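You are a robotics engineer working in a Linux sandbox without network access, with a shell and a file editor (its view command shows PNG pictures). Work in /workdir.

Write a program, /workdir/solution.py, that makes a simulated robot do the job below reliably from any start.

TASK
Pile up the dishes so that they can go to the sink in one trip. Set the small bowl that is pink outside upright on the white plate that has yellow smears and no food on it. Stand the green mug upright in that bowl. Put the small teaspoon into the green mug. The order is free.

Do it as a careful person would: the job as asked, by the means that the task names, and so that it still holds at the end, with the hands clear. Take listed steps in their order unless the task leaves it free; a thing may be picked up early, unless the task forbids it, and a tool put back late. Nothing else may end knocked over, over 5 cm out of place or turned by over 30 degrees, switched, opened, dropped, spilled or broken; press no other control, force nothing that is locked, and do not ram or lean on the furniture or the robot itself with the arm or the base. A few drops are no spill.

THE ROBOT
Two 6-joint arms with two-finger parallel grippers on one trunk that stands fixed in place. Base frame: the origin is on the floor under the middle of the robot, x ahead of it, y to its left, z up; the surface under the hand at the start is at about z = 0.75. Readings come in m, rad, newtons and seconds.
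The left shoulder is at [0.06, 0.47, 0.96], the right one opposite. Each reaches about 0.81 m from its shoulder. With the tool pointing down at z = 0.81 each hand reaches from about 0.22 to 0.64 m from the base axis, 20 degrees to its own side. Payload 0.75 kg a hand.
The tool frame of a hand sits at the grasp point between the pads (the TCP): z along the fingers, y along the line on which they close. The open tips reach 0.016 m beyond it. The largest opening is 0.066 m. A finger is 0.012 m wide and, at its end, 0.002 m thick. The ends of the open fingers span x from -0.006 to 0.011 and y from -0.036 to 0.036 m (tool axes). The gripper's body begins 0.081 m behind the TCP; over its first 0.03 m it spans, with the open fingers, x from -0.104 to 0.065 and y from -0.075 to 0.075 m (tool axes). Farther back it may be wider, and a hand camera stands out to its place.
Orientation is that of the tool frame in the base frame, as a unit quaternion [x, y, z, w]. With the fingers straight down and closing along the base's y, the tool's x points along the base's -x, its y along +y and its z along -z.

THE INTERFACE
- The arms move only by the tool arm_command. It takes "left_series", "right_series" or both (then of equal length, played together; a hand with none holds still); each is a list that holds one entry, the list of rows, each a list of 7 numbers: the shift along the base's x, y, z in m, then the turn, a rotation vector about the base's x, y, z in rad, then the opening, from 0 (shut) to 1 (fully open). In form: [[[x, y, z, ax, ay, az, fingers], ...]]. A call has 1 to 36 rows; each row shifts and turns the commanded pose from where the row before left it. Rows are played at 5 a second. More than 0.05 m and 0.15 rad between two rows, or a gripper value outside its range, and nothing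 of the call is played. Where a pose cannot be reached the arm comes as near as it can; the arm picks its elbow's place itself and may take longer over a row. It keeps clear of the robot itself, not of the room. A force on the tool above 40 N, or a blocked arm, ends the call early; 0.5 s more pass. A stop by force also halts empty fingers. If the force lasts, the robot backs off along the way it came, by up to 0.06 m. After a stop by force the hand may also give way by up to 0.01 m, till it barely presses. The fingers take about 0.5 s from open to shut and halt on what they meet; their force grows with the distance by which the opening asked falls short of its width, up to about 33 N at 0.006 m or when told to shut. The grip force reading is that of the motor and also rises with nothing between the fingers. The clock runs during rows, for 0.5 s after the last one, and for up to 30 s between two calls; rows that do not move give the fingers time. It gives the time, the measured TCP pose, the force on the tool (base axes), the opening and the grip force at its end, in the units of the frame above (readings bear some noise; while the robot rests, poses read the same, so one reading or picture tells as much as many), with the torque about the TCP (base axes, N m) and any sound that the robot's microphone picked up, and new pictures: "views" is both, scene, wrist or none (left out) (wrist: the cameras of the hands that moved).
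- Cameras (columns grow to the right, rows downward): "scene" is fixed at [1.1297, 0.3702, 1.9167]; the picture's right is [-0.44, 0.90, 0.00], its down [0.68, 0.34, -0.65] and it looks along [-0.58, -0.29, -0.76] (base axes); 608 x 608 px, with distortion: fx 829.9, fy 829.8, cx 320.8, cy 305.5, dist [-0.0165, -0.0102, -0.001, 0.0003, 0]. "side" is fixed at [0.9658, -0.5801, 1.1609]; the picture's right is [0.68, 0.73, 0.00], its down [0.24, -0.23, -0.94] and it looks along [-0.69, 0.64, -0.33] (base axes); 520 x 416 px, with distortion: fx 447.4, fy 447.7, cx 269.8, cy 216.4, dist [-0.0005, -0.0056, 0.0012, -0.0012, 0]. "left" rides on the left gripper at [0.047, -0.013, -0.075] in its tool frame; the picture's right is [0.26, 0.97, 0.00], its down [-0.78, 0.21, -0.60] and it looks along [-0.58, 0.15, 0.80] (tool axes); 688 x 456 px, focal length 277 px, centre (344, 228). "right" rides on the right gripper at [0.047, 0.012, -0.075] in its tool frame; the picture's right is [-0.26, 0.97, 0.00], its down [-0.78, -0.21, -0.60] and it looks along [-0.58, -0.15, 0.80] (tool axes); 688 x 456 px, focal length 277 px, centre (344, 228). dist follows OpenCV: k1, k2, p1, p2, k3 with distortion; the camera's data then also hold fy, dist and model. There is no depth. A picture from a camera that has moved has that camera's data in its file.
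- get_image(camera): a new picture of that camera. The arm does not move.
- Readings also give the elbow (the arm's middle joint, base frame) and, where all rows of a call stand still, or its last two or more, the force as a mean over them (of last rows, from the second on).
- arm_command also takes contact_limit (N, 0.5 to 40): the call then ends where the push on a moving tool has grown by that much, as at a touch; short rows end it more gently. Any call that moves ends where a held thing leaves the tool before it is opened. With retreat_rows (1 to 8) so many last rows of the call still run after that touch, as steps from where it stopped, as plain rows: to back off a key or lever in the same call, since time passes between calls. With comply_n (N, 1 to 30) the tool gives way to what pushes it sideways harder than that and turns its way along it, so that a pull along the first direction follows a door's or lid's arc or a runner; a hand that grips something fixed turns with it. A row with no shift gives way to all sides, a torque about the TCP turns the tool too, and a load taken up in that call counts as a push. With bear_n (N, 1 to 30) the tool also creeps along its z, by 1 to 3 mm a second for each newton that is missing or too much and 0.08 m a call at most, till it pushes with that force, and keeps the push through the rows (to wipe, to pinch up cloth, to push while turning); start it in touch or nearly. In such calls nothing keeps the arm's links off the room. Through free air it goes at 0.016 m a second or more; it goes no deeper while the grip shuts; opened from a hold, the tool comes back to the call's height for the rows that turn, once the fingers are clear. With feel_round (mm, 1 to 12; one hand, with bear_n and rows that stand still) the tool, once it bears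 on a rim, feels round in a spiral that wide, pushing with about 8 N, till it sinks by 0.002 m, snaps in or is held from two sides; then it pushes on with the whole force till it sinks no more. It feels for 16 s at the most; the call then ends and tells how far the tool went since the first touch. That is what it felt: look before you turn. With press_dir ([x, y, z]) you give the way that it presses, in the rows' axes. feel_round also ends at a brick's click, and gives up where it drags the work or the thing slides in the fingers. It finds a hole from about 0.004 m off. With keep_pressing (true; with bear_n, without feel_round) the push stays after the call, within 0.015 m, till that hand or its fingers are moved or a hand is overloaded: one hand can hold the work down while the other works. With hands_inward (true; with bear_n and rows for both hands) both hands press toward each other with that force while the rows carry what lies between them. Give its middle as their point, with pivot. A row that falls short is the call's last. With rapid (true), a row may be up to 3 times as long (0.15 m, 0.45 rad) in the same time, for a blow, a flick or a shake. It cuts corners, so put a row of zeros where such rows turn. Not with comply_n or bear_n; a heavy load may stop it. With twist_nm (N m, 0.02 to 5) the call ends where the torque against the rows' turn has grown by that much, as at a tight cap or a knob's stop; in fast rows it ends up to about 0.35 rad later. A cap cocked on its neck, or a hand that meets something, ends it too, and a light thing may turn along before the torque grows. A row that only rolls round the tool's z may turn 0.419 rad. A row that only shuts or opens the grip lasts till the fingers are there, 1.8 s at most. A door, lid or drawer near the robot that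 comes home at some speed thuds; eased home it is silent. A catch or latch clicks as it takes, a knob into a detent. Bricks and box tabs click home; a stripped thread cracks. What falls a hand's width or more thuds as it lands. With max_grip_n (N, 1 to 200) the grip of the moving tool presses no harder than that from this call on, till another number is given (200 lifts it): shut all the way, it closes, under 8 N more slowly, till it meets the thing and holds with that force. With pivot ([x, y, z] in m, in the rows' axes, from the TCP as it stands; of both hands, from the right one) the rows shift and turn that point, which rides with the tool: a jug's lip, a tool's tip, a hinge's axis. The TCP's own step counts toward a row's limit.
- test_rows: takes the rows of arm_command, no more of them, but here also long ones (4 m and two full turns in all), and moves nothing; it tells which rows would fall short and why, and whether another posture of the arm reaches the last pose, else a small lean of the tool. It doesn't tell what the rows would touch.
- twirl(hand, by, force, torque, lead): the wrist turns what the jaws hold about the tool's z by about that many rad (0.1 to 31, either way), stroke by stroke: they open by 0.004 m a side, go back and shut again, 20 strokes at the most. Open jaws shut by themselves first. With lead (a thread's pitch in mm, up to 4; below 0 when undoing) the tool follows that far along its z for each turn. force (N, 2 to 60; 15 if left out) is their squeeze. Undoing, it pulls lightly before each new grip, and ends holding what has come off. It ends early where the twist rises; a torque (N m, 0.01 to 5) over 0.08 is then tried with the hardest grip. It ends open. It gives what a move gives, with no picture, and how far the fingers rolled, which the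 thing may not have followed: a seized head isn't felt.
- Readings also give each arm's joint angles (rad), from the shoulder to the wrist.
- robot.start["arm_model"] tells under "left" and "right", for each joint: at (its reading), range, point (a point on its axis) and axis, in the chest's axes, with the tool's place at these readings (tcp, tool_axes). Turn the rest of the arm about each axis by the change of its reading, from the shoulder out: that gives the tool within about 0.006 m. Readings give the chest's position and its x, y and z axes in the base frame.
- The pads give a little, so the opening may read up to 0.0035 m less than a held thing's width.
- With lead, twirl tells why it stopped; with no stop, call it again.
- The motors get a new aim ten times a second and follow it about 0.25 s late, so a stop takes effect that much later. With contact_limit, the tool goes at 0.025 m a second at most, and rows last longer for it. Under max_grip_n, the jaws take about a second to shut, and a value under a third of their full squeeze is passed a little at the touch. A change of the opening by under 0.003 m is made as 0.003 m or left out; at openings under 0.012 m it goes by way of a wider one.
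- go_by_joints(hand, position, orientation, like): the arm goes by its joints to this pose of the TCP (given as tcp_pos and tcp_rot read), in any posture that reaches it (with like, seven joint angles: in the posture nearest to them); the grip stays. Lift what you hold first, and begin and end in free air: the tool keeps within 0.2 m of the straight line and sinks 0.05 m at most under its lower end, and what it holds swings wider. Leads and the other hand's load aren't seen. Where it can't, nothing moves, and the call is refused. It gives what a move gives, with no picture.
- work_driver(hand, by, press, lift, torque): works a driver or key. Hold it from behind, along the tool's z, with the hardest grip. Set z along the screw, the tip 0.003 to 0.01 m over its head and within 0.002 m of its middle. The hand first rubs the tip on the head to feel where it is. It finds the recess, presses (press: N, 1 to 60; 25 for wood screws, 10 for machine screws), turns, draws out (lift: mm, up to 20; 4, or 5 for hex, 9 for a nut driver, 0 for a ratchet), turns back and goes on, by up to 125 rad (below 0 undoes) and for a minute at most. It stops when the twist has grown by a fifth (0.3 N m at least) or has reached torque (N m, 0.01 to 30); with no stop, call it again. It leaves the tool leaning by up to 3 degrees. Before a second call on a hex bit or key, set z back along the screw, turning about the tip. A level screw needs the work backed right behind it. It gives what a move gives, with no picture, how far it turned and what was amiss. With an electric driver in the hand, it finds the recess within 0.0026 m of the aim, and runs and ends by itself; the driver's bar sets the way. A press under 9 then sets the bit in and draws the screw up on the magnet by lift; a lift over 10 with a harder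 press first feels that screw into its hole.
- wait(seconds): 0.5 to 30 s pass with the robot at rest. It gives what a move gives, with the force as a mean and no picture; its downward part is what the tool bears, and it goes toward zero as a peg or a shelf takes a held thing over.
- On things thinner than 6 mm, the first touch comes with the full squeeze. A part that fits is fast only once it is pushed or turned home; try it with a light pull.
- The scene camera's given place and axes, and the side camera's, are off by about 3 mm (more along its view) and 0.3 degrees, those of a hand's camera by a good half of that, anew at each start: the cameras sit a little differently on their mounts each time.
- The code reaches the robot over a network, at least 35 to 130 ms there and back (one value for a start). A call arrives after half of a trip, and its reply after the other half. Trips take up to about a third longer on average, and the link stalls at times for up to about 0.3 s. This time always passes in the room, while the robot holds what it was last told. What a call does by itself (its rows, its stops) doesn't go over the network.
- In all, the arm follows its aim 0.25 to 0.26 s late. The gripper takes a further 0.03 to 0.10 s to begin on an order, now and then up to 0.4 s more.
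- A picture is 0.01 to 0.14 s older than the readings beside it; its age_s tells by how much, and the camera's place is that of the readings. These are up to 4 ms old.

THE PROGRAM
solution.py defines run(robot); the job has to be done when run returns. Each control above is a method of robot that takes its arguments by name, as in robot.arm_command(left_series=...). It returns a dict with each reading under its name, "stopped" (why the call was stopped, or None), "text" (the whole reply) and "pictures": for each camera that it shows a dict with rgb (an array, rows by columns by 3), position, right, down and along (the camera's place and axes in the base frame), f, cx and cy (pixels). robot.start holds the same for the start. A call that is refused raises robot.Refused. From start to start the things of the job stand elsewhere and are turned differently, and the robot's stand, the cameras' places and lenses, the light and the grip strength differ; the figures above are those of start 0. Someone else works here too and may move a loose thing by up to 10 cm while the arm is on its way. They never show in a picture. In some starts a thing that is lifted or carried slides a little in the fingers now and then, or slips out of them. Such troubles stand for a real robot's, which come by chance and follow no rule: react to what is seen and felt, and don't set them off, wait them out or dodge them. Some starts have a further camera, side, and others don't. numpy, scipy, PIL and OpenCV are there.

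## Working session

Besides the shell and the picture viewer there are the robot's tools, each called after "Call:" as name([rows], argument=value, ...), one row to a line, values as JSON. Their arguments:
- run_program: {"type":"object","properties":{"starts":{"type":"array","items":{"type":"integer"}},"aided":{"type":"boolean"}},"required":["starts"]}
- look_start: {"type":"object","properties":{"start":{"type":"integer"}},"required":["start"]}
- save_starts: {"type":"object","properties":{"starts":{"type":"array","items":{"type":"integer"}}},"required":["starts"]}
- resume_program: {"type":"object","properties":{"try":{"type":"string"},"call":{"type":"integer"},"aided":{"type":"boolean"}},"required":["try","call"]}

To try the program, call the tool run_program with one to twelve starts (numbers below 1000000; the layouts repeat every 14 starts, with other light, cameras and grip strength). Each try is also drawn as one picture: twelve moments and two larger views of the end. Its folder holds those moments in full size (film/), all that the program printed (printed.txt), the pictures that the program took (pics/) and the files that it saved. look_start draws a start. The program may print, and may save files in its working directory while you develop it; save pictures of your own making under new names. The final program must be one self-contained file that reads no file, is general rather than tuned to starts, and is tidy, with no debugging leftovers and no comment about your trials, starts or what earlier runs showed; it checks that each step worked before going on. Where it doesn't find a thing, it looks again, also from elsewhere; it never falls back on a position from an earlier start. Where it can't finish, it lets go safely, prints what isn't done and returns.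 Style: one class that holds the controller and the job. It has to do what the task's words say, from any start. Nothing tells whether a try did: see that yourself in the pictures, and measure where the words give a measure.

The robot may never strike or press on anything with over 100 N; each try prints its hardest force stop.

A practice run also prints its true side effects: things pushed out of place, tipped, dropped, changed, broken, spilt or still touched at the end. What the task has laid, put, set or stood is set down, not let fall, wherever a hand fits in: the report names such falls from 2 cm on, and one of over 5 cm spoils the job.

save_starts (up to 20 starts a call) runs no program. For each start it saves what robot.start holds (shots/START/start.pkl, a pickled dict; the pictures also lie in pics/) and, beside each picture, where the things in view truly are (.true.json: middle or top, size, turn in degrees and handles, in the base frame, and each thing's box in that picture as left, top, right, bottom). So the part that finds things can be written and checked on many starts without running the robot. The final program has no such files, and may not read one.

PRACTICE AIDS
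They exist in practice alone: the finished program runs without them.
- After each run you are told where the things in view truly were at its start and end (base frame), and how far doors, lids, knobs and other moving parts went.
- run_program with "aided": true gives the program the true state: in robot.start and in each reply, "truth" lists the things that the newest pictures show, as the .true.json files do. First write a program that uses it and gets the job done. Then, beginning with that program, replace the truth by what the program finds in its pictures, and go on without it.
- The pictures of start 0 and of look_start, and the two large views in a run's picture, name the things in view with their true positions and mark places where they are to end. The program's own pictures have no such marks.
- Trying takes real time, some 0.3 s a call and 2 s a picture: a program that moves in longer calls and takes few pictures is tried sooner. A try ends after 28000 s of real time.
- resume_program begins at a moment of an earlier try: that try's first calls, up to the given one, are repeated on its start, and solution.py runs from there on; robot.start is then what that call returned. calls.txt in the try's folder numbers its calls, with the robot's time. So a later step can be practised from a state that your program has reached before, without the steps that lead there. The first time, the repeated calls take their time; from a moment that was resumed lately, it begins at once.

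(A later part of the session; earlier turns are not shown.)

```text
                                                                                                                                                                                                                                                                                                                                                                                                                                                                                                                                                                                                                                                                                                                                                                                                                                                                                                                                                                                                                                                                                                                                                                                                                                                                                                                                                                                                                                                                                                                                                                                                                                                                                                                                                                                                                                                                                                                                                                                                                                                                                                                                                                                                                                                                                                                                                                                                                           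                                                                                              
TILTS {'b': 0, 'p': 0, 'm': 3, 's': 113}
END calls 157 clock 230.5 cpu 22

start 264: the program ran to its end; ended at 188 s after 124 calls; force stops 0; side effects: none; picture: runs/065_start264/film.png
truly, at the start (base frame, m): small bowl middle [0.432, 0.154, 0.781], turned 103.0 degrees; curry plate middle [0.291, -0.086, 0.764], turned -72.0 degrees; mug middle [0.517, -0.064, 0.797], turned -84.0 degrees; teaspoon middle [0.653, -0.121, 0.757], turned -19.0 degrees; toothpick holder middle [0.279, -0.311, 0.764], turned -46.0 degrees; holder cap middle [0.254, -0.334, 0.764], turned -49.0 degrees; tumbler middle [0.53, 0.345, 0.796], turned -90.0 degrees; jug lid middle [0.482, -0.552, 0.97], turned 28.0 degrees
truly, at the end (base frame, m): small bowl middle [0.289, -0.085, 0.786], turned 50.0 degrees; curry plate middle [0.291, -0.086, 0.764], turned -72.0 degrees; mug middle [0.289, -0.093, 0.822], turned -81.0 degrees; teaspoon middle [0.272, -0.061, 0.844], turned -45.0 degrees; jug lid middle [0.482, -0.552, 0.97], turned 28.0 degrees; water jug middle [0.46, -0.564, 0.859], turned 28.0 degrees; holder cap middle [0.254, -0.334, 0.764], turned -49.0 degrees; toothpick holder middle [0.279, -0.311, 0.764], turned -46.0 degrees; yoghurt plate middle [0.296, -0.655, 0.764], turned -15.0 degrees; jug lid middle [0.551, -0.72, 0.997], turned 2.0 degrees; tumbler middle [0.53, 0.345, 0.796], turned -90.0 degrees
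                                                                                                                                                                                                                                                                                                                                                                                                                                                                                                                                                                                                                                                                                                                                                                                                                                                                                                                                                                                                                                                                                                                                                                                                                                                                                                                                                                                                                                                                                                                                                                                                                                                                                                                                                                                                                                                                                                                                                                                                                                                                                                                                                                                                                                                                                                                                                                                                                                                                                                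                          
TILTS {'b': 0, 'p': 0, 'm': 3, 's': 65}
END calls 124 clock 188.2 cpu 16

start 265: the program ran to its end; ended at 318 s after 212 calls; force stops 0; side effects: none; picture: runs/065_start265/film.png
truly, at the start (base frame, m): small bowl middle [0.342, 0.226, 0.781], turned 90.0 degrees; curry plate middle [0.335, -0.065, 0.764], turned -178.0 degrees; mug middle [0.58, 0.105, 0.797], turned -122.0 degrees; teaspoon middle [0.625, -0.204, 0.757], turned -177.0 degrees; tumbler middle [0.53, 0.345, 0.796], turned -90.0 degrees; toothpick holder middle [0.279, -0.311, 0.764], turned -46.0 degrees; bread crumb middle [0.61, 0.2, 0.752], turned -90.0 degrees; holder cap middle [0.254, -0.334, 0.764], turned -49.0 degrees
truly, at the end (base frame, m): small bowl middle [0.333, -0.081, 0.786], turned 88.0 degrees; curry plate middle [0.335, -0.065, 0.764], turned -178.0 degrees; mug middle [0.329, -0.087, 0.821], turned -127.0 degrees; teaspoon middle [0.33, -0.057, 0.842], turned -81.0 degrees; jug lid middle [0.482, -0.552, 0.97], turned 28.0 degrees; water jug middle [0.46, -0.564, 0.859], turned 28.0 degrees; holder cap middle [0.254, -0.334, 0.764], turned -49.0 degrees; toothpick holder middle [0.279, -0.311, 0.764], turned -46.0 degrees; yoghurt plate middle [0.296, -0.655, 0.764], turned -15.0 degrees; jug lid middle [0.551, -0.72, 0.997], turned 2.0 degrees; tumbler middle [0.53, 0.345, 0.796], turned -90.0 degrees; water jug middle [0.529, -0.721, 0.869], turned 2.0 degrees
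                                                                                                                                                                                                                                                                                                                                                                                                                                                                                                                                                                                                                                                                                                                                                                                                                                                                                                                                                                                                                                                                                                                                                                                                                                                                                                                                                                                                                                                                                                                                                                                                                                                                                                                                                                                                                                                                                                                                                                                                                                                                                                                                                                                                                                                                                                                                                                                                                                                                                                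                          
TILTS {'b': 0, 'p': 0, 'm': 4, 's': 63}
END calls 212 clock 317.9 cpu 30

start 266: the program ran to its end; ended at 238 s after 149 calls; force stops 0; side effects: none; picture: runs/065_start266/film.png
truly, at the start (base frame, m): small bowl middle [0.427, 0.224, 0.781], turned -115.0 degrees; curry plate middle [0.292, -0.047, 0.764], turned 93.0 degrees; mug middle [0.492, 0.008, 0.797], turned -168.0 degrees; teaspoon middle [0.644, -0.107, 0.757], turned -123.0 degrees; toothpick holder middle [0.279, -0.261, 0.764], turned -46.0 degrees; holder cap middle [0.254, -0.284, 0.764], turned -49.0 degrees; bread crumb middle [0.598, 0.247, 0.752], turned 60.0 degrees; tumbler middle [0.53, 0.395, 0.796], turned -90.0 degrees; bread crumb middle [0.61, 0.25, 0.752], turned -90.0 degrees; bread crumb middle [0.617, 0.261, 0.752], turned 10.0 degrees
truly, at the end (base frame, m): small bowl middle [0.297, -0.054, 0.786], turned -56.0 degrees; curry plate middle [0.292, -0.047, 0.764], turned 93.0 degrees; mug middle [0.289, -0.049, 0.821], turned 162.0 degrees; teaspoon middle [0.318, -0.064, 0.842], turned -173.0 degrees; jug lid middle [0.482, -0.502, 0.97], turned 28.0 degrees; water jug middle [0.46, -0.514, 0.859], turned 28.0 degrees; yoghurt plate middle [0.296, -0.605, 0.764], turned -15.0 degrees; jug lid middle [0.551, -0.67, 0.997], turned 2.0 degrees; holder cap middle [0.254, -0.284, 0.764], turned -49.0 degrees; toothpick holder middle [0.279, -0.261, 0.764], turned -46.0 degrees; tumbler middle [0.53, 0.395, 0.796], turned -90.0 degrees; water jug middle [0.529, -0.671, 0.869], turned 2.0 degrees
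                                                                                                                                                                                                                                                                                                                                                                                                                                                                                                                                                                                                                                                                                                                                                                                                                                                                                                                                                                                                                                                                                                                                                                                                                                                                                                                                                                                                                                                                                                                                                                                                                                                                                                                                                                                                                                                                                                                                                                                                                                                                                                                                                                                                                                                                                                                                                                                                                                                                                                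                         
TILTS {'b': 0, 'p': 0, 'm': 2, 's': 102}
END calls 149 clock 238.2 cpu 23

start 267: the program ran to its end; ended at 177 s after 118 calls; force stops 0; side effects: none; picture: runs/065_start267/film.png
truly, at the start (base frame, m): small bowl middle [0.316, 0.138, 0.781], turned -136.0 degrees; curry plate middle [0.348, -0.159, 0.764], turned -64.0 degrees; mug middle [0.606, -0.073, 0.797], turned -130.0 degrees; teaspoon middle [0.613, -0.237, 0.757], turned -27.0 degrees; toothpick holder middle [0.279, -0.361, 0.764], turned -46.0 degrees; tumbler middle [0.53, 0.295, 0.796], turned -90.0 degrees; holder cap middle [0.254, -0.384, 0.764], turned -49.0 degrees; mug middle [0.665, 0.275, 0.797], turned 110.0 degrees
truly, at the end (base frame, m): small bowl middle [0.351, -0.154, 0.786], turned -128.0 degrees; curry plate middle [0.348, -0.159, 0.764], turned -64.0 degrees; mug middle [0.349, -0.163, 0.822], turned -99.0 degrees; teaspoon middle [0.343, -0.125, 0.846], turned -62.0 degrees; jug lid middle [0.482, -0.602, 0.97], turned 28.0 degrees; holder cap middle [0.254, -0.384, 0.764], turned -49.0 degrees; toothpick holder middle [0.279, -0.361, 0.764], turned -46.0 degrees; water jug middle [0.46, -0.614, 0.859], turned 28.0 degrees; yoghurt plate middle [0.296, -0.705, 0.764], turned -15.0 degrees; jug lid middle [0.551, -0.77, 0.997], turned 2.0 degrees
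                                                                                                                                                                                                                                                                                                                                                                                                                                                                                                                                                                                                                                                                                                                                                                                                                                                                                                                                                                                                                                                                                                                                                                                                                                                                                                                                                                                                                                                                                                                                                                                                                                                                                                                                                                                                                                                                                                                                                                                                                                                                                                                                                                                                                                                                                                                                                                                                                                                                                                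                         
TILTS {'b': 0, 'p': 0, 'm': 1, 's': 102}
END calls 118 clock 177.2 cpu 15

start 268: the program ran to its end; ended at 269 s after 181 calls; force stops 0; side effects: none; picture: runs/065_start268/film.png
truly, at the start (base frame, m): small bowl middle [0.35, 0.037, 0.781], turned 40.0 degrees; curry plate middle [0.296, -0.202, 0.764], turned 100.0 degrees; mug middle [0.467, 0.056, 0.797], turned 86.0 degrees; teaspoon middle [0.617, -0.111, 0.757], turned -156.0 degrees; toothpick holder middle [0.229, -0.361, 0.764], turned -46.0 degrees; holder cap middle [0.204, -0.384, 0.764], turned -49.0 degrees; tumbler middle [0.48, 0.295, 0.796], turned -90.0 degrees
truly, at the end (base frame, m): small bowl middle [0.296, -0.198, 0.786], turned 54.0 degrees; curry plate middle [0.296, -0.202, 0.764], turned 100.0 degrees; mug middle [0.297, -0.188, 0.821], turned 73.0 degrees; teaspoon middle [0.29, -0.192, 0.839], turned -123.0 degrees; jug lid middle [0.432, -0.602, 0.97], turned 28.0 degrees; water jug middle [0.41, -0.614, 0.859], turned 28.0 degrees; holder cap middle [0.204, -0.384, 0.764], turned -49.0 degrees; toothpick holder middle [0.229, -0.361, 0.764], turned -46.0 degrees; jug lid middle [0.501, -0.77, 0.997], turned 2.0 degrees; yoghurt plate middle [0.246, -0.705, 0.764], turned -15.0 degrees; tumbler middle [0.48, 0.295, 0.796], turned -90.0 degrees
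                                                                                                                                                                                                                                                                                                                                                                                                                                                                                                                                                                                                                                                                                                                                                                                                                                                                                                                                                                                                                                                                                                                                                                                                                                                                                                                                                                                                                                                                                                                                                                                                                                                                                                                                                                                                                                                                                                                                                                                                                                                                                                                                                                                                                                                                                                                                                                                                                                                                                                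                          
TILTS {'b': 0, 'p': 0, 'm': 4, 's': 99}
END calls 181 clock 269.1 cpu 20

start 269: the program ran to its end; ended at 221 s after 147 calls; force stops 0; side effects: none; picture: runs/065_start269/film.png
truly, at the start (base frame, m): small bowl middle [0.277, 0.179, 0.781], turned -153.0 degrees; curry plate middle [0.366, -0.136, 0.764], turned 12.0 degrees; mug middle [0.504, 0.168, 0.797], turned 166.0 degrees; teaspoon middle [0.636, -0.207, 0.757], turned -174.0 degrees; toothpick holder middle [0.279, -0.311, 0.764], turned -46.0 degrees; holder cap middle [0.255, -0.334, 0.764], turned -49.0 degrees; tumbler middle [0.53, 0.345, 0.796], turned -90.0 degrees
truly, at the end (base frame, m): small bowl middle [0.365, -0.143, 0.786], turned -124.0 degrees; curry plate middle [0.366, -0.136, 0.764], turned 12.0 degrees; mug middle [0.364, -0.135, 0.822], turned 88.0 degrees; teaspoon middle [0.37, -0.165, 0.842], turned 156.0 degrees; jug lid middle [0.482, -0.552, 0.97], turned 28.0 degrees; water jug middle [0.46, -0.564, 0.859], turned 28.0 degrees; holder cap middle [0.255, -0.334, 0.764], turned -49.0 degrees; toothpick holder middle [0.279, -0.311, 0.764], turned -46.0 degrees; yoghurt plate middle [0.296, -0.655, 0.764], turned -15.0 degrees; jug lid middle [0.551, -0.72, 0.997], turned 2.0 degrees; tumbler middle [0.53, 0.345, 0.796], turned -90.0 degrees
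                                                                                                                                                                                                                                                                                                                                                                                                                                                                                                                                                                                                                                                                                                                                                                                                                                                                                                                                                                                                                                                                                                                                                                                                                                                                                                                                                                                                                                                                                                                                                                                                                                                                                                                                                                                                                                                                                                                                                                                                                                                                                                                                                                                                                                                                                                                                                                                                                                                                                                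                          
TILTS {'b': 0, 'p': 0, 'm': 3, 's': 64}
END calls 147 clock 220.6 cpu 22
```

```bash
cd /workdir && for s in 259 261; do echo == $s; grep -v '^ *$' runs/065_start$s/printed.txt | cut -c1-210; done
```

```text
== 259
5 8s SURVEY m (0.513 0.130 0.750 t0)[-1 7 0 T0] b (0.251 0.163 0.750 t0)[-6 8 0 T0] p (0.282 -0.115 0.750 t0)[-4 3 0 T0] s (0.580 -0.164 0.750 t0)[4 -4 0 T0]
UNDONE ['bowl', 'mug', 'spoon']
PLAN bowl left 0.12 direct elbow 2.08 tilt 20 20 
8 14s look l S:bmp W: e[-7, 12, -5] r[2.1, -1.7, -2.7] g0.0499 b (0.251 0.163 0.750 t0)[-6 8 0 T0]
11 16s look l S:bmp W: e[-8, 11, -5] r[2.2, -1.5, -2.8] g0.0499 b (0.251 0.163 0.750 t0)[-6 8 0 T0]
15 20s look l S:bmp W: e[-9, 11, -5] r[2.4, -1.5, -2.8] g0.0499 b (0.251 0.163 0.750 t0)[-6 8 0 T0]
19 24s look l S:bmp W: e[-10, 11, -5] r[2.1, -0.7, -2.8] g0.0106 b* (0.246 0.166 0.766 t5)[-6 11 -3 T1]
20 SLIDE bowl [-3. -1.  7.] g0.0106 T5 z0.856
24 34s look l S:bmp W: e[-7, 4, -7] r[1.2, -2.5, -2.4] g0.0106 b* (0.289 -0.125 0.816 t5)[-4 4 -1 T5]
27 36s look l S:bmp W: e[-7, 5, -9] r[1.0, -3.0, -2.3] g0.0106 b* (0.284 -0.114 0.816 t0)[-5 5 -2 T2]
30 39s look l S:bmp W: e[-7, 4, -9] r[1.1, -3.0, -2.3] g0.0106 b* (0.281 -0.114 0.776 t2)[-5 5 -4 T3]
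34 land [ 9.   6.   2.1 -2.6]
38 59s SURVEY m (0.513 0.130 0.750 t0)[-1 7 0 T0] b (0.277 -0.117 0.755 t0)[-5 3 0 T0] p (0.282 -0.116 0.750 t0)[-4 2 0 T0] s (0.580 -0.164 0.750 t0)[4 -4 0 T0]
UNDONE ['mug', 'spoon']
PLAN mug left 1.73 direct elbow 1.12 tilt 30 30 
41 64s look l S:bmp W: e[4, 7, -5] r[1.1, -3.3, -2.4] g0.0414 m (0.513 0.130 0.750 t0)[-1 7 0 T0]
44 67s look l S:bmp W: e[5, 5, -4] r[1.2, -2.9, -2.1] g0.0414 m (0.513 0.130 0.750 t0)[-1 8 0 T0]
49 72s look l S:bmp W: e[6, 4, -2] r[1.3, -2.1, -2.3] g0.0414 m (0.512 0.132 0.750 t0)[-2 9 0 T0]
54 77s look l S:bmp W: e[5, 4, -2] r[1.6, -1.7, -2.5] g0.0062 m* (0.513 0.122 0.777 t5)[-3 10 -1 T5]
55 SLIDE mug [-6. -4.  7.] g0.0062 T0 z0.905
58 85s look l S:bmp W: e[-3, -3, 1] r[2.9, -1.8, -0.9] g0.0062 m* (0.258 -0.121 0.859 t2)[-3 5 3 T2]
59 SLIDE mug [2. 9. 4.] g0.0060 T2 z0.894
62 88s look l S:bmp W: e[-4, -4, 2] r[2.9, -2.1, -0.5] g0.0060 m* (0.266 -0.114 0.856 t1)[-3 5 3 T2]
66 92s look l S:bmp W: e[-6, -2, -2] r[2.7, -2.8, -0.7] g0.0060 m* (0.260 -0.110 0.790 t1)[-6 8 0 T2]
73 land [11.2  7.4  4.6  1.3  0.5  0.5  0.3]
77 111s SURVEY m (0.263 -0.111 0.774 t2)[-11 13 1 T11] b (0.278 -0.120 0.755 t0)[-6 3 0 T0] p (0.282 -0.116 0.750 t0)[-4 2 0 T0] s (0.580 -0.164 0.750 t0)[4 -4 0 T0]
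UNDONE ['spoon']
PLAN spoon right 1.78 direct elbow 0.97 tilt 27 45 along -33 skew 15
80 115s look r S:bmp W: e[-11, 10, 3] r[0.4, -0.1, -0.2] g0.0660 s (0.580 -0.164 0.750 t0)[4 -4 0 T0]
82 121s sight z0.847 s (0.573 -0.156 0.753 t3)[-3 4 3 T0]
84 123s sight z0.795 s (0.564 -0.149 0.757 t4)[-11 11 7 T0]
86 124s sight z0.800 s (0.566 -0.149 0.756 t3)[-11 11 6 T0]
95 land [18.7 16.8 13.2  8.8  5.9  4.   3.9  3.9]
96 134s sight z0.766 s (0.566 -0.148 0.750 t4)[-10 12 -0 T0]
100 138s look r S:bmp W: e[-11, 10, -4] r[0.4, -0.1, -0.2] g0.0023 s* (0.570 -0.139 0.766 t2)[-8 17 -4 T86]
101 SLIDE spoon [  6.   3. -17.] g0.0023 T98 z1.007
105 149s look r S:bmp W: e[-11, 10, 3] r[0.4, -0.1, -0.2] g0.0023 s* (0.248 -0.106 0.998 t72)[-11 12 -3 T98]
108 151s look r S:bmp W: e[-11, 10, 3] r[0.4, -0.1, -0.2] g0.0023 s* (0.250 -0.108 0.957 t72)[-12 11 -3 T98]
111 155s look r S:bmp W: e[-9, 10, 2] r[0.2, -0.6, -0.4] g0.0023 s* (0.254 -0.108 0.870 t71)[-10 8 -2 T98]
113 land [ 3.2 -0.2]
117 167s SURVEY m (0.266 -0.111 0.774 t1)[-10 11 2 T11] b (0.278 -0.120 0.755 t0)[-6 3 0 T0] p (0.282 -0.116 0.750 t0)[-4 2 0 T0]
120 174s look l S:bmp W: e[-11, 3, -8] r[1.3, -4.6, -2.1] g0.0660 
UNDONE []
TILTS {'b': 0, 'p': 0, 'm': 11, 's': 101}
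END calls 121 clock 180.5 cpu 14
== 261
5 8s SURVEY m (0.576 -0.014 0.750 t0)[8 -2 0 T0] b (0.337 0.196 0.750 t0)[9 -4 -0 T0] p (0.314 -0.179 0.750 t0)[11 -2 -0 T0] s (0.573 -0.209 0.750 t0)[13 6 0 T0]
UNDONE ['bowl', 'mug', 'spoon']
PLAN bowl left 1.34 direct elbow 1.27 tilt 36 36 
8 16s look l S:bmp W: e[7, -4, -2] r[-2.9, 0.8, -1.7] g0.0500 b (0.337 0.196 0.750 t0)[9 -4 -0 T0]
12 20s look l S:bmp W: e[10, -4, 0] r[-2.2, 1.3, -1.7] g0.0500 b (0.337 0.196 0.750 t0)[9 -4 -0 T0]
17 25s look l S:bmp W: e[10, -5, 2] r[-2.0, 1.1, -1.6] g0.0500 b (0.337 0.196 0.750 t0)[9 -4 -0 T0]
21 29s look l S:bmp W: e[11, -3, 2] r[-2.2, 0.9, -1.8] g0.0110 b* (0.331 0.202 0.765 t3)[9 -4 -1 T4]
22 SLIDE bowl [10.  7. -3.] g0.0110 T3 z0.827
23 SLIDE bowl [ 2.  7. -0.] g0.0110 T6 z0.842
26 43s look l S:bmp W: e[15, 5, 0] r[-0.6, -0.8, -2.3] g0.0110 b* (0.319 -0.172 0.814 t2)[9 -1 2 T4]
27 SLIDE bowl [ -3. -10.   2.] g0.0110 T2 z0.846
29 45s look l S:bmp W: e[16, 5, 0] r[-0.5, -0.7, -2.2] g0.0110 b* (0.315 -0.172 0.813 t5)[9 2 -2 T2]
34 55s look l S:bmp W: e[16, 5, 1] r[-0.6, -0.8, -2.2] g0.0110 b* (0.314 -0.180 0.820 t0)[10 2 -3 T4]
37 58s look l S:bmp W: e[15, 5, 1] r[-0.7, -0.8, -2.2] g0.0110 b* (0.311 -0.179 0.776 t0)[8 2 -3 T4]
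41 land [11.4  6.2  1.2 -0.3]
45 75s SURVEY m (0.576 -0.014 0.750 t0)[8 -2 0 T0] b (0.312 -0.186 0.755 t0)[9 -4 -0 T0] p (0.313 -0.180 0.750 t0)[10 -3 -0 T0] s (0.573 -0.209 0.750 t0)[13 6 0 T0]
UNDONE ['mug', 'spoon']
PLAN mug right 2.75 direct elbow 1.00 tilt 40 40 
48 81s look r S:bmp W: e[8, 7, -13] r[-1.8, 0.0, 0.2] g0.0419 m (0.576 -0.014 0.750 t0)[8 -2 0 T0]
51 83s look r S:bmp W: e[8, 8, -12] r[-2.0, 0.2, 0.0] g0.0419 m (0.576 -0.014 0.750 t0)[8 -2 0 T0]
58 90s look r S:bmp W: e[8, 8, -10] r[-2.5, 0.4, -0.0] g0.0419 m (0.575 -0.015 0.750 t0)[8 -2 0 T0]
63 95s look r S:bmp W: e[6, 8, -9] r[-2.4, 0.5, -0.7] g0.0059 m* (0.572 -0.018 0.776 t2)[6 -3 -1 T4]
68 105s look r S:bmp W: e[4, 6, -7] r[-3.3, 2.1, -0.8] g0.0058 m* (0.313 -0.199 0.855 t2)[7 -2 1 T2]
72 108s look r S:bmp W: e[3, 5, -7] r[-3.5, 2.6, -0.6] g0.0058 m* (0.316 -0.193 0.857 t1)[6 -3 -0 T3]
76 113s look r S:bmp W: e[2, 4, -8] r[-3.7, 2.2, -0.7] g0.0058 m* (0.314 -0.198 0.794 t1)[6 -6 -1 T4]
80 land [ 9.2  6.7  3.4 -0.9]
84 129s SURVEY m (0.314 -0.189 0.772 t6)[6 -7 2 T12] b (0.312 -0.185 0.755 t0)[9 -3 0 T0] p (0.313 -0.180 0.750 t0)[10 -3 -0 T0] s (0.574 -0.209 0.750 t0)[14 6 0 T0]
UNDONE ['spoon']
PLAN spoon right 1.67 direct elbow 1.56 tilt 27 81 along -33 skew 0
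87 136s look r S:bmp W: e[-1, 2, -11] r[-5.6, 1.9, 1.4] g0.0657 s (0.574 -0.209 0.750 t0)[14 6 0 T0]
89 145s sight z0.846 s (0.573 -0.213 0.746 t1)[13 2 -4 T0]
91 147s sight z0.791 s (0.573 -0.216 0.746 t3)[13 -1 -4 T0]
99 land [15.6 13.7  9.1  5.5  0.2 -2.4 -2.4 -2.5]
100 156s sight z0.767 s (0.574 -0.215 0.749 t3)[14 -1 -1 T0]
105 161s look r S:bmp W: e[8, 7, -5] r[-1.8, 0.0, 0.2] g0.0014 s* (0.573 -0.213 0.777 t5)[15 -1 -5 T89]
106 SLIDE spoon [  2. -10.   6.] g0.0014 T142 z0.878
110 173s look r S:bmp W: e[-1, 3, -10] r[-5.9, 2.1, 1.5] g0.0014 s* (0.310 -0.187 1.003 t108)[4 1 3 T99]
114 177s look r S:bmp W: e[-1, 3, -10] r[-5.9, 2.1, 1.5] g0.0014 s* (0.312 -0.190 0.959 t108)[4 1 2 T99]
117 181s look r S:bmp W: e[-1, 3, -10] r[-5.9, 2.1, 1.5] g0.0014 s* (0.312 -0.191 0.875 t108)[6 2 -0 T99]
119 land [ 2.2 -0.1]
123 193s SURVEY m (0.312 -0.191 0.774 t5)[6 -6 3 T12] b (0.312 -0.186 0.755 t0)[9 -4 0 T0] p (0.313 -0.180 0.750 t0)[10 -3 -0 T0]
126 199s look r S:bmp W: e[8, -1, -8] r[-5.1, -2.0, 1.6] g0.0659 
UNDONE []
TILTS {'b': 0, 'p': 0, 'm': 12, 's': 86}
END calls 127 clock 203.5 cpu 18
```

```bash
cd /workdir && cat dev_log.py dev_view.py dev_lib.py chk.sh; cat src/a_head.py
```

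```text
from dev_lib import *
R=glob.glob(f'/workdir/runs/{sys.argv[1]}*')[0]; log,snaps=pickle.load(open(R+'/log.pkl','rb'))
a,b=int(sys.argv[2]),int(sys.argv[3])
for n,name,kw,rep in log:
    if a<=n<=b and name!='get_image' and 'clock' in rep:
        h='left' if 'left_series' in kw else 'right'
        q=np.array(rep[h+'_joint angles'])[[0,1,3,4,5,6]]
        rows=np.array(kw[h+'_series'][0]) if h+'_series' in kw else np.zeros((1,7))
        print(n,h[0],len(rows),'d',np.round(rows[:,:3].sum(0)*1000).astype(int),'q',np.round(q,2),'p',np.round(rep[h+'_tcp_pos'],3),'F',np.round(rep[h+'_contact_force']).astype(int),'g%.4f'%rep[h+'_finger_gap'],(rep['stopped'] or '')[:18])
from dev_lib import *
from PIL import Image
import copy
class Run:
    def __init__(s,tag):
        s.dir=glob.glob(f'/workdir/runs/{tag}*')[0]; s.log,s.snaps=pickle.load(open(s.dir+'/log.pkl','rb'))
        s.files={}; 
        nums={c:sorted(glob.glob(f'{s.dir}/pics/*_{c}.png')) for c in ('scene','left','right','side')}
        for n,name,kw,rep in s.log:
            for c in rep['pictures']: s.files[n,c]=nums[c].pop(0)
        s.looks=[x for x in s.snaps if x[0] in('look','survey')]
    def pic(s,n,c):
        rep=[e for e in s.log if e[0]==n][0][3]
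        return dict(rep['pictures'][c],rgb=np.array(Image.open(s.files[n,c]).convert('RGB')))
    def pics(s,snap):
        kind,hand,n=snap[:3]
        if n==0: return {c:s.pic(0,c) for c in ('scene','left','right')}
        out={}
        for (k,c) in sorted(s.files):
            if k>n and k<=n+2 and c not in out: out[c]=s.pic(k,c)
        return out
    def find(s,n): return min(s.looks,key=lambda x:abs(x[2]+(2 if x[0]=='look' else 1)-n))
    def job(s,state):
        j=DishPiler.__new__(DishPiler); vars(j).update(copy.deepcopy(state)); j.park=lambda h:None; return j
def draw(v,rgb,things,camera=None,scale=1):
    camera=v.camera if camera is None else camera
    im=cv2.resize(np.ascontiguousarray(rgb[:,:,::-1]),None,fx=scale,fy=scale,interpolation=cv2.INTER_CUBIC)
    for n,f in things.items():
        if n=='spoon': P=spoon_points(SPOON[:,0],(-1,1))
        else:
            P=outline(v,n,f,camera,40)[0]
            if n=='mug': P=np.r_[P,np.insert(HANDLE,1,0.0,axis=1)]
        for u in project(v,placed(f,P),camera):
            if abs(u).max()<3000: cv2.circle(im,tuple(int(round(a)) for a in (u+0.5)*scale-0.5),1,(255,255,0),-1)
    return im
def panel(R,snap,state=None,gain=1.0):
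    kind,hand,n,before,after,truth=snap; st=state or after; P=R.pics(snap); j=R.job(st)
    v=make_view(P['scene']); im=draw(v,P['scene']['rgb'],j.things,scale=1.5)
    c=project(v,(j.tool(hand)[:3,3] if hand else j.things.get('plate',pose((0.4,0,0.8)))[:3,3]+(0.08,0,0.03))[None])[0]*1.5
    a=cv2.getRectSubPix(im,(342,342),(float(c[0]),float(c[1])))
    if hand:
        w=make_view(P[hand]); cam=j.tool(hand)@np.linalg.inv(forward(hand,j.joints[hand]))@w.camera
        b=draw(w,P[hand]['rgb'],j.things,cam,0.75)
    else: b=cv2.resize(P['scene']['rgb'][133:,:,::-1],(516,342))
    out=np.hstack([a,b]); out=np.clip(out*gain,0,255).astype(np.uint8); cv2.putText(out,str(n+(2 if hand else 1)),(4,18),0,0.6,(0,255,255),2); return out
def sheet(ims,cols,path='viz/a.png'):
    while len(ims)%cols: ims.append(np.zeros_like(ims[0]))
    cv2.imwrite(path,np.vstack([np.hstack(ims[i:i+cols]) for i in range(0,len(ims),cols)]))
if __name__=='__main__':
    R=Run(sys.argv[1]); sheet([panel(R,R.find(int(n)),gain=1.25) for n in sys.argv[2:]],2)
import os,sys,time,pickle,glob,json
exec(''.join(open(f).read() for f in sorted(glob.glob('/workdir/src/[a-d]_*.py'))))
from dev_truth import things
np.set_printoptions(precision=3,suppress=True,linewidth=200)
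#!/bin/sh
# troubles, stops and shortfalls of a run
cd /workdir
grep -H -E "Trouble|STOPPED|Not done|Traceback" runs/$1_*/printed.txt | sed 's/runs.//; s/.printed.txt//' | cut -c1-150
python - $1 <<'P'
import pickle,glob,re,sys
for f in sorted(glob.glob(f'runs/{sys.argv[1]}_*/log.pkl')):
    log,snaps=pickle.load(open(f,'rb'))
    hits=[(n,k[:5],re.sub(r'row \d+:? ?','',v)[:70]) for n,name,kw,rep in log for k,v in rep.items() if 'out of reach' in k]
    if hits: print(f[5:-8],len(hits),hits[:2])
P
"""Pile up the dishes: the pink bowl on the smeared plate, the green mug in the
bowl, the teaspoon in the mug.

Poses are 4x4 matrices in the base frame. A thing's frame has its origin under
its middle, z up, and x toward the mug's handle or the spoon's head.
"""
from contextlib import suppress
from itertools import product
from types import SimpleNamespace

import cv2
import numpy as np
from scipy.linalg import block_diag
from scipy.ndimage import map_coordinates
from scipy.spatial.transform import Rotation

TABLE = 0.75
HANDS = ('left', 'right')
UP = np.array([0.0, 0.0, 1.0])
WORK_AREA = ((0.14, 0.86), (-0.66, 0.56))
SPOON_AREA = ((0.22, 0.8), (-0.55, 0.5))
LEVEL = (0.01, 0.01, 1e-5, 1e-5, 1e-5, 1e-5)

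# The round things. Going outward over the rim, at radius `ring` and height
# `rim`, the picture turns to `colour`. `wall` lists heights and radii of the
# coloured outside.
ROUND = {
    'plate': SimpleNamespace(
        colour='dark', ring=0.0905, rim=0.0245, radius=0.0925, height=0.028, floor=0.005, wall=None),
    'bowl': SimpleNamespace(
        colour='pink', ring=0.0655, rim=0.0605, radius=0.0675, height=0.062, floor=0.018,
        wall=np.array([[0.008, 0.031], [0.014, 0.040], [0.022, 0.048], [0.030, 0.055],
                       [0.040, 0.061], [0.050, 0.065], [0.061, 0.067]])),
    'mug': SimpleNamespace(
        colour='green', ring=0.0363, rim=0.0935, radius=0.039, height=0.095, floor=0.010,
        wall=np.array([[height, 0.038] for height in (0.003, 0.030, 0.050, 0.065, 0.080, 0.093)])),
    'cup': SimpleNamespace(
        colour='dark', ring=0.038, rim=0.091, radius=0.042, height=0.095, wall=None),
}
# The teaspoon as it lies: place along it, half width and height.
SPOON = np.array([[-0.070, 0.0, 0.004], [-0.069, 0.003, 0.004], [-0.066, 0.0045, 0.004], [-0.060, 0.0047, 0.004],
                  [-0.045, 0.004, 0.005], [-0.010, 0.0028, 0.009], [0.016, 0.002, 0.013], [0.022, 0.003, 0.012],
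                  [0.027, 0.008, 0.011], [0.034, 0.0125, 0.010], [0.045, 0.0145, 0.009], [0.057, 0.012, 0.009],
                  [0.066, 0.007, 0.010], [0.070, 0.0, 0.010]])
SPOON_HEAD = np.array([0.045, 0.0, 0.009])
# The mug turned end for end.
MUG_FLIP = np.array([[1.0, 0.0, 0.0, 0.0], [0.0, -1.0, 0.0, 0.0], [0.0, 0.0, -1.0, 0.0965], [0.0, 0.0, 0.0, 1.0]])
# From this tilt on, in degrees, a dish has toppled.
TOPPLED = {'bowl': 10, 'mug': 30}
# The middle of the mug's handle, as distance from the axis and height.
HANDLE = np.array([[0.044, 0.078], [0.052, 0.081], [0.061, 0.078], [0.068, 0.069], [0.0715, 0.058],
                   [0.070, 0.046], [0.065, 0.035], [0.057, 0.026], [0.047, 0.019]])


# ------------------------------------------------------------------ geometry

def pose(position=(0.0, 0.0, 0.0), rotation=None):
    """Poses from positions and rotation matrices; both may be stacks."""
    position = np.asarray(position, float)
    rotation = np.eye(3) if rotation is None else np.asarray(rotation, float)
    out = np.zeros(np.broadcast_shapes(position.shape[:-1], rotation.shape[:-2]) + (4, 4))
    out[..., :3, :3], out[..., :3, 3], out[..., 3, 3] = rotation, position, 1.0
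    return out


def turn(vector):
    """Rotation matrices from rotation vectors."""
    vector = np.asarray(vector, float)
    return Rotation.from_rotvec(vector.reshape(-1, 3)).as_matrix().reshape(vector.shape + (3,))


def about(axis, angle):
    """Rotation matrices about 'x', 'y' or 'z'."""
    return turn(np.asarray(angle, float)[..., None] * np.eye(3)['xyz'.index(axis)])


def turn_between(first, second):
    """The rotation vector, in base axes, that leads from one pose to another."""
    return Rotation.from_matrix(second[..., :3, :3] @ np.swapaxes(first[..., :3, :3], -1, -2)).as_rotvec()


def angle_between(first, second):
    return np.linalg.norm(turn_between(first, second), axis=-1)


def nudged(frame, change):
    """A pose shifted by change[:3] and turned about its origin by change[3:]."""
    change = np.asarray(change, float)
    return pose(frame[..., :3, 3] + change[..., :3], turn(change[..., 3:]) @ frame[..., :3, :3])


def stepped(change):
    """Poses from shifts and from turns about x, then y, then z."""
    return pose(change[..., :3], about('z', change[..., 5]) @ about('y', change[..., 4]) @ about('x', change[..., 3]))


def shifted(frame, shift):
    return pose(frame[..., :3, 3] + shift, frame[..., :3, :3])


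def placed(frame, points):
    """Points of a frame (or of a stack of frames) in base coordinates."""
    return points @ np.swapaxes(frame[..., :3, :3], -1, -2) + frame[..., None, :3, 3]


def unit(vector):
    return vector / (np.linalg.norm(vector, axis=-1, keepdims=True) + 1e-12)


def heading(angle):
    angle = np.asarray(angle, float)
    return np.stack([np.cos(angle), np.sin(angle), np.zeros_like(angle)], -1)


def grid(*axes):
    """All combinations of the given values, one per row."""
    return np.stack(np.meshgrid(*axes, indexing='ij'), -1).reshape(-1, len(axes))


def circle(count):
    return np.arange(count) * 2 * np.pi / count


def tilt_of(frame):
    return np.degrees(np.arccos(np.clip(frame[2, 2], -1, 1)))


def toppled(name, frame):
    return name in TOPPLED and tilt_of(frame) > TOPPLED[name]


def lies_flat(frame):
    return np.abs(frame[..., 2, 2]) < 0.002


def middle_of(name, frame):
    return shifted(frame, ROUND[name].height / 2 * frame[..., :3, 2])


def yaw_of(frame):
    return np.arctan2(frame[1, 0], frame[0, 0])


def levelled(frame, height=TABLE):
    return pose((*frame[:2, 3], height), about('z', yaw_of(frame)))


def apart(first, second):
    """Level distance between the origins of two poses."""
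    return np.linalg.norm(first[..., :2, 3] - second[..., :2, 3], axis=-1)
```

```bash
cd /workdir && cat src/c_arms.py
```

```text
# ---------------------------------------------------------------------- arms

SHOULDER = {'left': np.array([0.06, 0.47, 0.96]), 'right': np.array([0.06, -0.47, 0.96])}
UPPER_ARM, FOREARM, HAND, FULL_GAP = np.array([0.0595, 0.0, 0.3]), 0.3, 0.2, 0.066
CAMERA = np.array([0.047, 0.0, -0.075])
MOST_STRAIN = 1.25
# Elbow angles below which friction can pass for a collision, and below which a dish cannot be lifted.
STRETCHED_ELBOW, LIFTING_ELBOW = 1.2, 0.8
PARKED = np.array([0.0, -0.55, 1.95, 0.0, 1.74, 0.0])


def forward(hand, joints):
    """Tool poses from the angles of waist, shoulder, elbow, forearm, wrist and hand."""
    waist, shoulder, elbow, roll, wrist, spin = np.moveaxis(joints, -1, 0)
    forearm = about('z', waist) @ about('y', shoulder + elbow)
    tool = forearm @ about('z', roll) @ about('y', wrist) @ about('z', spin)
    return pose(SHOULDER[hand] + about('z', waist) @ about('y', shoulder) @ UPPER_ARM
                + FOREARM * forearm[..., 2] + HAND * tool[..., 2], tool)


def inverse(hand, tools):
    """Joint angles for tool poses, with the elbow up and the wrist bent down."""
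    x, y, z = np.moveaxis(tools[..., :3, 3] - HAND * tools[..., :3, 2] - SHOULDER[hand], -1, 0)
    upper = np.linalg.norm(UPPER_ARM)
    span = np.clip(np.sqrt(x * x + y * y + z * z), 0.05, upper + FOREARM - 0.001)
    waist, slope = np.arctan2(y, x), np.arctan2(np.hypot(x, y), z)
    shoulder = (slope - np.arccos((upper ** 2 + span ** 2 - FOREARM ** 2) / (2 * upper * span))
                - np.arctan2(UPPER_ARM[0], UPPER_ARM[2]))
    forearm = slope + np.arccos((FOREARM ** 2 + span ** 2 - upper ** 2) / (2 * FOREARM * span))
    rest = np.swapaxes(about('z', waist) @ about('y', forearm), -1, -2) @ tools[..., :3, :3]
    return np.stack([waist, shoulder, forearm - shoulder, np.arctan2(rest[..., 1, 2], rest[..., 0, 2]),
                     np.arccos(np.clip(rest[..., 2, 2], -1, 1)), np.arctan2(rest[..., 2, 1], -rest[..., 2, 0])], -1)


def wrist_reach(joints):
    """Level distance of the wrist from the shoulder."""
    shoulder, elbow = joints[..., 1], joints[..., 2]
    return UPPER_ARM[0] * np.cos(shoulder) + UPPER_ARM[2] * np.sin(shoulder) + FOREARM * np.sin(shoulder + elbow)


def strain(joints):
    """How near postures come to the arm's limits: 0 is easy, 1 is the most to be planned for."""
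    waist, shoulder, elbow, roll, wrist, spin = np.moveaxis(joints, -1, 0)
    measures = ((np.abs(waist), 1.3, 1.7), (shoulder, 1.05, 1.18), (elbow, 0.8, 0.42), (np.abs(roll), 2.0, 2.7),
                (wrist, 0.6, 0.28), (wrist, 1.85, 2.05), (np.abs(spin), 2.3, 2.8), (wrist_reach(joints), 0.24, 0.17))
    return np.max([(value - easy) / (most - easy) for value, easy, most in measures], 0).clip(0)


def stretch(joints):
    """0 for a bent arm, 1 and more for one so straight that it is clumsy and its friction reads as a large force."""
    return np.maximum(1.0 - joints[..., 2], 0.0) / 0.4


def lead(joints, sliding):
    """How far the motors' aim lies beyond the joints, against sag and against
    friction in the way (-1 to 1) in which each joint last slid."""
    reach = wrist_reach(joints)
    beyond = np.array([0.004, 0.002, 0.005, 0.003, 0.003, 0.003]) * sliding
    beyond[..., 1] += reach * (0.028 * sliding[..., 1] - 0.05)
    return beyond


def paced(hand, path, speed):
    """A joint path cut into steps of up to `speed` metres that begin and end gently."""
    steps = np.maximum(np.linalg.norm(np.diff(forward(hand, path)[:, :3, 3], axis=0), axis=1),
                       0.25 * np.abs(np.diff(path, axis=0)).max(1))
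    way = np.r_[0.0, np.cumsum(steps * (1 + stretch(path[1:]) ** 2))]
    time = np.linspace(0, 1, int(1.5 * way[-1] / speed) + 3)
    return np.stack([np.interp(way[-1] * time ** 2 * (3 - 2 * time), way, joint) for joint in path.T], -1)


def stair(hand, path):
    """A joint path as legs on which shoulder and elbow first rise together and then sink together.
    In a stretched arm their friction reads as a large force only while they slide opposite ways."""
    if path[0, 2] < LIFTING_ELBOW - 0.08:
        return [path]
    last = np.argmax(np.r_[np.abs(path[:-1, 2] - path[0, 2]) > 0.2, True])
    first_part = path[np.r_[0, :last + 1]]
    top = first_part.copy()
    top[:, 1:3] = top[:, 1:3].min(0)
    top[0, 1:3] -= 0.04
    tools, turns = forward(hand, top), forward(hand, first_part)[:, :3, :3]
    top = inverse(hand, pose(tools[:, :3, 3] + HAND * (turns[..., 2] - tools[:, :3, 2]), turns))
    return [np.r_[path[:1], top[:1]], top[:2], np.r_[top[1:], path[last:]]]


def straight(start, goal, count=12):
    """Poses on the straight way from one pose to another."""
    change = np.r_[goal[:3, 3] - start[:3, 3], turn_between(start, goal)]
    return nudged(start, np.linspace(0, 1, count)[:, None] * change)


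# ------------------------------------------------------------ room and grasps

# The hand as points of the tool frame: its body with camera and wrist, and its fingers.
BODY = np.r_[grid(np.linspace(-0.104, 0.065, 5), np.linspace(-0.075, 0.075, 5), [-0.081]),
             grid((-0.104, 0.075), (-0.075, 0.075), [-0.115]), grid([0.06], (-0.03, 0.03), [-0.062]),
             grid((-0.05, 0.05), (-0.05, 0.05), [-0.2])]
FINGERS = np.r_[grid((-0.007, 0.007), (-0.025, 0.025), [0.016]), grid((-0.013, 0.013), (-0.036, 0.036), [-0.02]),
                grid((-0.02, 0.02), (-0.05, 0.05), [-0.055])]
TIPS = grid((-0.004, 0.004), (-0.5, 0.5), [0.016])
# Obstacles are upright cylinders: x, y, radius and height of the top.
TABLE_TOP = np.array([[0.0, 0.0, 9.0, TABLE]])
# The robot's own mast, and the platform on which its arms stand, with its straight edge at x = 0.2.
OWN_BODY = np.array([[0.0, 0.0, 0.07, 2.0], [-50.0, 0.0, 50.2, 0.85]])
SUPPORT = {'bowl': 'plate', 'mug': 'bowl', 'spoon': 'mug'}
# A thing this near the middle of its support cannot be beside it.
ON_TOP = 0.085
# The mug's handle reaches over the bowl's rim, so the mug stands off the bowl's middle.
MUG_SEAT = pose((-0.0112, 0.0, 0.0))
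MOST_MOVES = 12
HOLDING_GAP = 0.0007
# Places along the spoon at which it can be pinched, and how unsafe each is.
SPOON_PINCHES = ((-0.05, -0.041, -0.033, -0.024, -0.005, 0.045), (3.0, 1.5, 0.0, 0.7, 1.0, 5.0))
WIDEST_HOLD = {'bowl': 0.018, 'mug': 0.018, 'spoon': 0.034}
HOVER = {'bowl': 0.05, 'mug': 0.05, 'spoon': 0.028}
SIDE_ON_WEIGHT = {'bowl': 0.0, 'mug': 1.5, 'spoon': 3.0}
# Carried things keep this far above the others, so that they still pass if they slide in the fingers.
HEADROOM = {'bowl': 0.037, 'mug': 0.037, 'spoon': 0.022}
SLIDE = {'bowl': 0.005, 'mug': 0.011}
OPEN_GAP = {'bowl': 0.05, 'mug': 0.042, 'spoon': 0.042}


def cylinders(name, frame):
    """A thing as obstacles."""
    if name == 'spoon':
        parts = np.array([[along, 0.0, 0.014, 0.012] for along in (-0.06, -0.03, 0.0, 0.03, 0.058)])
    else:
        levels = ROUND[name].height * np.array((0.0, 0.5, 1.0) if toppled(name, frame) else [1.0])
        handle = [[0.06, 0.0, 0.088, 0.018]] if name == 'mug' else []
        parts = np.array([[0.0, 0.0, level, ROUND[name].radius] for level in levels] + handle)
    tops = placed(frame, parts[:, :3])
    return np.c_[tops[:, :2], parts[:, 3], tops[:, 2] + parts[:, 3] * toppled(name, frame)]


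def underside(name):
    """Points of a thing that meet an obstacle first."""
    if name == 'spoon':
        return spoon_points(SPOON[:, 0], (-1, 1))
    wall = wall_points(name, 14)[0].reshape(14, -1, 3)[:, ::3].reshape(-1, 3)
    return np.r_[wall, np.insert(HANDLE[3:], 1, 0.0, axis=1)] if name == 'mug' else wall


def gaps(points, obstacles):
    """How far points lie beside and above each obstacle."""
    beside = np.hypot(points[..., None, 0] - obstacles[:, 0], points[..., None, 1] - obstacles[:, 1]) - obstacles[:, 2]
    return beside, points[..., None, 2] - obstacles[:, 3]


def clearance(points, obstacles):
    """The least gap between each set of points and the obstacles."""
    return np.maximum(*gaps(points, obstacles)).min((-2, -1))


def rise_over(points, obstacles, margin):
    """How far each set of points has to rise to clear the obstacles by a margin."""
    beside, above = gaps(points, obstacles)
    return np.where(beside < margin, margin - above, 0.0).max((-2, -1)).clip(0)


def ramped(rises, positions, slope=1.5):
    """Rises along a way, begun and ended early enough to be taken at a slope."""
    way = np.r_[0.0, np.cumsum(np.linalg.norm(np.diff(positions, axis=0), axis=1))]
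    return (rises - slope * np.abs(way[:, None] - way)).max(1)


def grasps(name):
    """Ways to pinch a thing: tool poses in its frame before and after the fingers shut, and what each costs."""
    down = pose(rotation=about('y', np.pi))
    if name == 'spoon':
        # The light spoon turns into line with pads that come at it askew.
        along, skew, pitch, flip = grid(SPOON_PINCHES[0], np.radians(np.arange(-60, 61, 15)),
                                        np.radians(np.arange(-45, 46, 9)), (0.0, np.pi)).T
        pinch = pose(along[:, None] * (1, 0, 0) + 0.002 * UP)
        tools = pose(rotation=about('y', pitch) @ about('z', flip)) @ down @ pose((0.0, 0.0, -0.016))
        risks = ((pitch / 0.8) ** 2 + (skew / 0.45) ** 2 * np.where(along > -0.02, 3, 1) + (skew / 0.88) ** 10
                 + np.interp(along, *SPOON_PINCHES))
        return pinch @ pose(rotation=about('z', skew)) @ tools, pinch @ tools, risks
    slants = np.radians([10, 20, 30, 35, 40, 45, 50, 54, 58, 62])
    sides = circle(24) if name == 'bowl' else circle(24)[4:-3]
    side, pitch, flip = grid(sides, np.r_[0, slants, -slants], (0.0, np.pi)).T
    # The more the fingers slant along the curved wall, the less deep they can lie flat on it.
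    lean, deepest = (np.radians(20), 0.014) if name == 'bowl' else (0.0, 0.02)
    depth = np.minimum(deepest, np.interp(np.degrees(np.abs(pitch)), (25, 40, 50, 55), (0.02, 0.013, 0.007, 0.005)))
    rim = pose((ROUND[name].radius - 0.002, 0.0, ROUND[name].height), about('y', lean) @ about('z', np.pi / 2))
    pinch = pose(-depth[:, None] * UP, about('y', pitch) @ about('z', flip))
    tools = pose(rotation=about('z', side)) @ rim @ pinch @ down
    return tools, tools, (pitch / 0.7) ** 2 + (pitch / 0.7) ** 8


def hangs(name, frames):
    """Whether this is the spoon and has its head down at these poses."""
    return (name == 'spoon') & (frames[..., 2, 0] < -0.5)


def overlap(name, hold):
    """How far the fingertips reach down over a dish's rim."""
    return ROUND[name].height - placed(hold, TIPS * (1, 0, 1))[:, 2].mean() if name in ROUND else 0.0


def way_out(name, frames):
    """The way in which open fingers come clear of a thing: upward, and out of the opening of a toppled dish."""
    return unit(UP + frames[..., :3, 2] * (name in ROUND))


def raised(tools, distance, way):
    """Tool poses moved the given way as far as it lies within the plane between the pads."""
    closing = tools[..., :3, 1]
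    return shifted(tools, distance * unit(way - closing * (closing * way).sum(-1, keepdims=True)))


def standing_off(tools, way):
    """Where the hand stands to look at what it is about to take or has let go."""
    return shifted(raised(tools, 0.03, way), -0.04 * tools[..., :3, 2])


def pushes(frame):
    """Ways to swing the lying mug round by pushing one end toward the handle's side, to which it cannot roll.
    For each, the motion of the fingertips and of the mug, step by step."""
    end, angle = grid((-1.0, 1.0), (0.6, 1.1, 1.6)).T
    middle, along, across = middle_of('mug', frame)[:3, 3], end[:, None] * frame[:3, 2], unit(frame[:3, 0] * (1, 1, 0))
    pivots = pose(middle - 0.045 * along)[:, None]
    sense, angles = np.cross(along, across)[:, 2:], np.linspace(-0.28, angle, 12, axis=1)
    tips, mugs = (pivots @ pose(rotation=about('z', sense * turns)) @ np.linalg.inv(pivots)
                  for turns in (angles, angles.clip(0)))
    return tips @ pose(middle + 0.03 * along - 0.047 * across - 0.014 * UP)[:, None], mugs


def resting_poses(name, support):
    """The poses in which a thing may be left on or in its support."""
    turns = pose(support[:3, 3] + ROUND[SUPPORT[name]].floor * support[:3, 2], about('z', circle(24)))
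    if name != 'spoon':
        return turns @ MUG_SEAT if name == 'mug' else turns
    leans = np.radians([-18, 18])
    head_down = pose(np.c_[0.016 * np.sign(leans), 0 * leans, 0 * leans], about('y', np.pi / 2 - leans))
    return (turns[:, None] @ head_down @ pose(-SPOON[-1] * (1, 0, 1))).reshape(-1, 4, 4)
```

```bash
cd /workdir && python dev_view.py 065_start259 62 66 77 120 && cp viz/a.png viz/a259.png && python dev_view.py 065_start261 72 76 84 126 && python dev_log.py 065_start259 58 78 && python dev_log.py 065_start261 68 85
```

```text
59 l 4 d [11 11 13] q [ 1.27  0.65  1.11 -0.37  0.98  0.71] p [ 0.294 -0.089  0.93 ] F [  7 -26  -5] g0.0060 
60 l 2 d [-1  1  6] q [ 1.27  0.64  1.13 -0.37  0.98  0.71] p [ 0.294 -0.087  0.936] F [  6 -26  -4] g0.0060 
63 l 9 d [  2   0 -80] q [ 1.27  0.67  1.25 -0.42  0.81  0.78] p [ 0.294 -0.086  0.883] F [-1 -4  3] g0.0060 
64 l 2 d [ 0 -3 -6] q [ 1.27  0.69  1.24 -0.4   0.8   0.77] p [ 0.294 -0.086  0.873] F [-6 19 -1] g0.0060 
67 l 3 d [ 5 -4 -6] q [ 1.26  0.71  1.23 -0.43  0.79  0.81] p [ 0.298 -0.089  0.867] F [-6 18  0] g0.0060 
68 l 2 d [-1  3 -8] q [ 1.26  0.72  1.24 -0.44  0.77  0.82] p [ 0.299 -0.09   0.863] F [ 0 -2  3] g0.0060 
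69 l 2 d [ 0  0 -4] q [ 1.26  0.72  1.24 -0.44  0.77  0.82] p [ 0.299 -0.09   0.86 ] F [ 0 -2  4] g0.0060 
70 l 2 d [ 0  0 -4] q [ 1.26  0.73  1.24 -0.44  0.76  0.83] p [ 0.299 -0.089  0.857] F [ 0 -2  3] g0.0057 
71 l 2 d [ 0  0 -4] q [ 1.26  0.73  1.25 -0.45  0.74  0.84] p [ 0.3   -0.09   0.856] F [ 0 -5  6] g0.0057 
72 l 2 d [ 0  0 -4] q [ 1.26  0.73  1.25 -0.46  0.74  0.84] p [ 0.3   -0.091  0.856] F [-2  3  8] g0.0057 
73 l 1 d [0 0 7] q [ 1.26  0.73  1.25 -0.46  0.74  0.84] p [ 0.3   -0.091  0.856] F [ 0 -3  3] g0.0057 
74 l 5 d [0 0 0] q [ 1.26  0.73  1.25 -0.45  0.75  0.84] p [ 0.3   -0.088  0.854] F [ 0 -2  2] g0.0299 
75 l 8 d [-7 -7 73] q [ 1.28  0.68  1.16 -0.4   0.88  0.78] p [ 0.294 -0.094  0.904] F [ 2 -4 -8] g0.0299 
76 l 29 d [-46 568 169] q [-0.01 -0.54  1.93  0.01  1.75 -0.01] p [0.252 0.47  1.103] F [10 -2  6] g0.0299 
78 r 16 d [  4 364 -65] q [0.78 0.38 1.35 0.68 1.82 1.07] p [ 0.253 -0.109  1.029] F [-12 -13  -4] g0.0660 
69 r 3 d [ 6 -1  2] q [ 0.55 -0.17  2.31  0.92  0.81 -1.68] p [ 0.279 -0.199  0.955] F [2 1 4] g0.0058 
70 r 2 d [-6  4  1] q [ 0.56 -0.17  2.31  0.94  0.82 -1.7 ] p [ 0.276 -0.196  0.956] F [-1 -1  2] g0.0058 
73 r 11 d [  3  -1 -62] q [ 0.57 -0.02  2.4   1.15  0.68 -1.99] p [ 0.276 -0.194  0.896] F [2 1 4] g0.0058 
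74 r 2 d [ 4 -4 -3] q [ 0.56 -0.01  2.41  1.17  0.68 -2.01] p [ 0.278 -0.199  0.892] F [2 2 5] g0.0058 
77 r 5 d [ -1   5 -11] q [ 0.57  0.02  2.42  1.23  0.63 -2.09] p [ 0.278 -0.196  0.88 ] F [ 2 -1  5] g0.0058 
78 r 2 d [ 0  0 -4] q [ 0.58  0.03  2.43  1.26  0.62 -2.13] p [ 0.279 -0.195  0.878] F [3 0 4] g0.0058 
79 r 3 d [ 0  0 -4] q [ 0.58  0.04  2.43  1.28  0.62 -2.15] p [ 0.279 -0.195  0.874] F [2 1 6] g0.0058 
80 r 3 d [ 0  0 -4] q [ 0.58  0.06  2.43  1.31  0.61 -2.18] p [ 0.28  -0.195  0.87 ] F [ 2 -1  7] g0.0058 
81 r 5 d [0 0 0] q [ 0.58  0.06  2.43  1.3   0.61 -2.18] p [ 0.279 -0.195  0.869] F [-2  0  4] g0.0297 
82 r 11 d [ 1  2 59] q [ 0.58 -0.08  2.38  1.06  0.69 -1.87] p [ 0.277 -0.196  0.915] F [  0   0 -11] g0.0297 
83 r 24 d [ -30 -278  179] q [ 0.02 -0.55  1.94 -0.01  1.75  0.01] p [ 0.251 -0.469  1.102] F [ 2  2 -9] g0.0297 
85 r 19 d [ 80 260 -78] q [0.28 0.39 1.73 1.15 1.91 0.84] p [ 0.328 -0.213  1.026] F [-16  -4   0] g0.0657 
```

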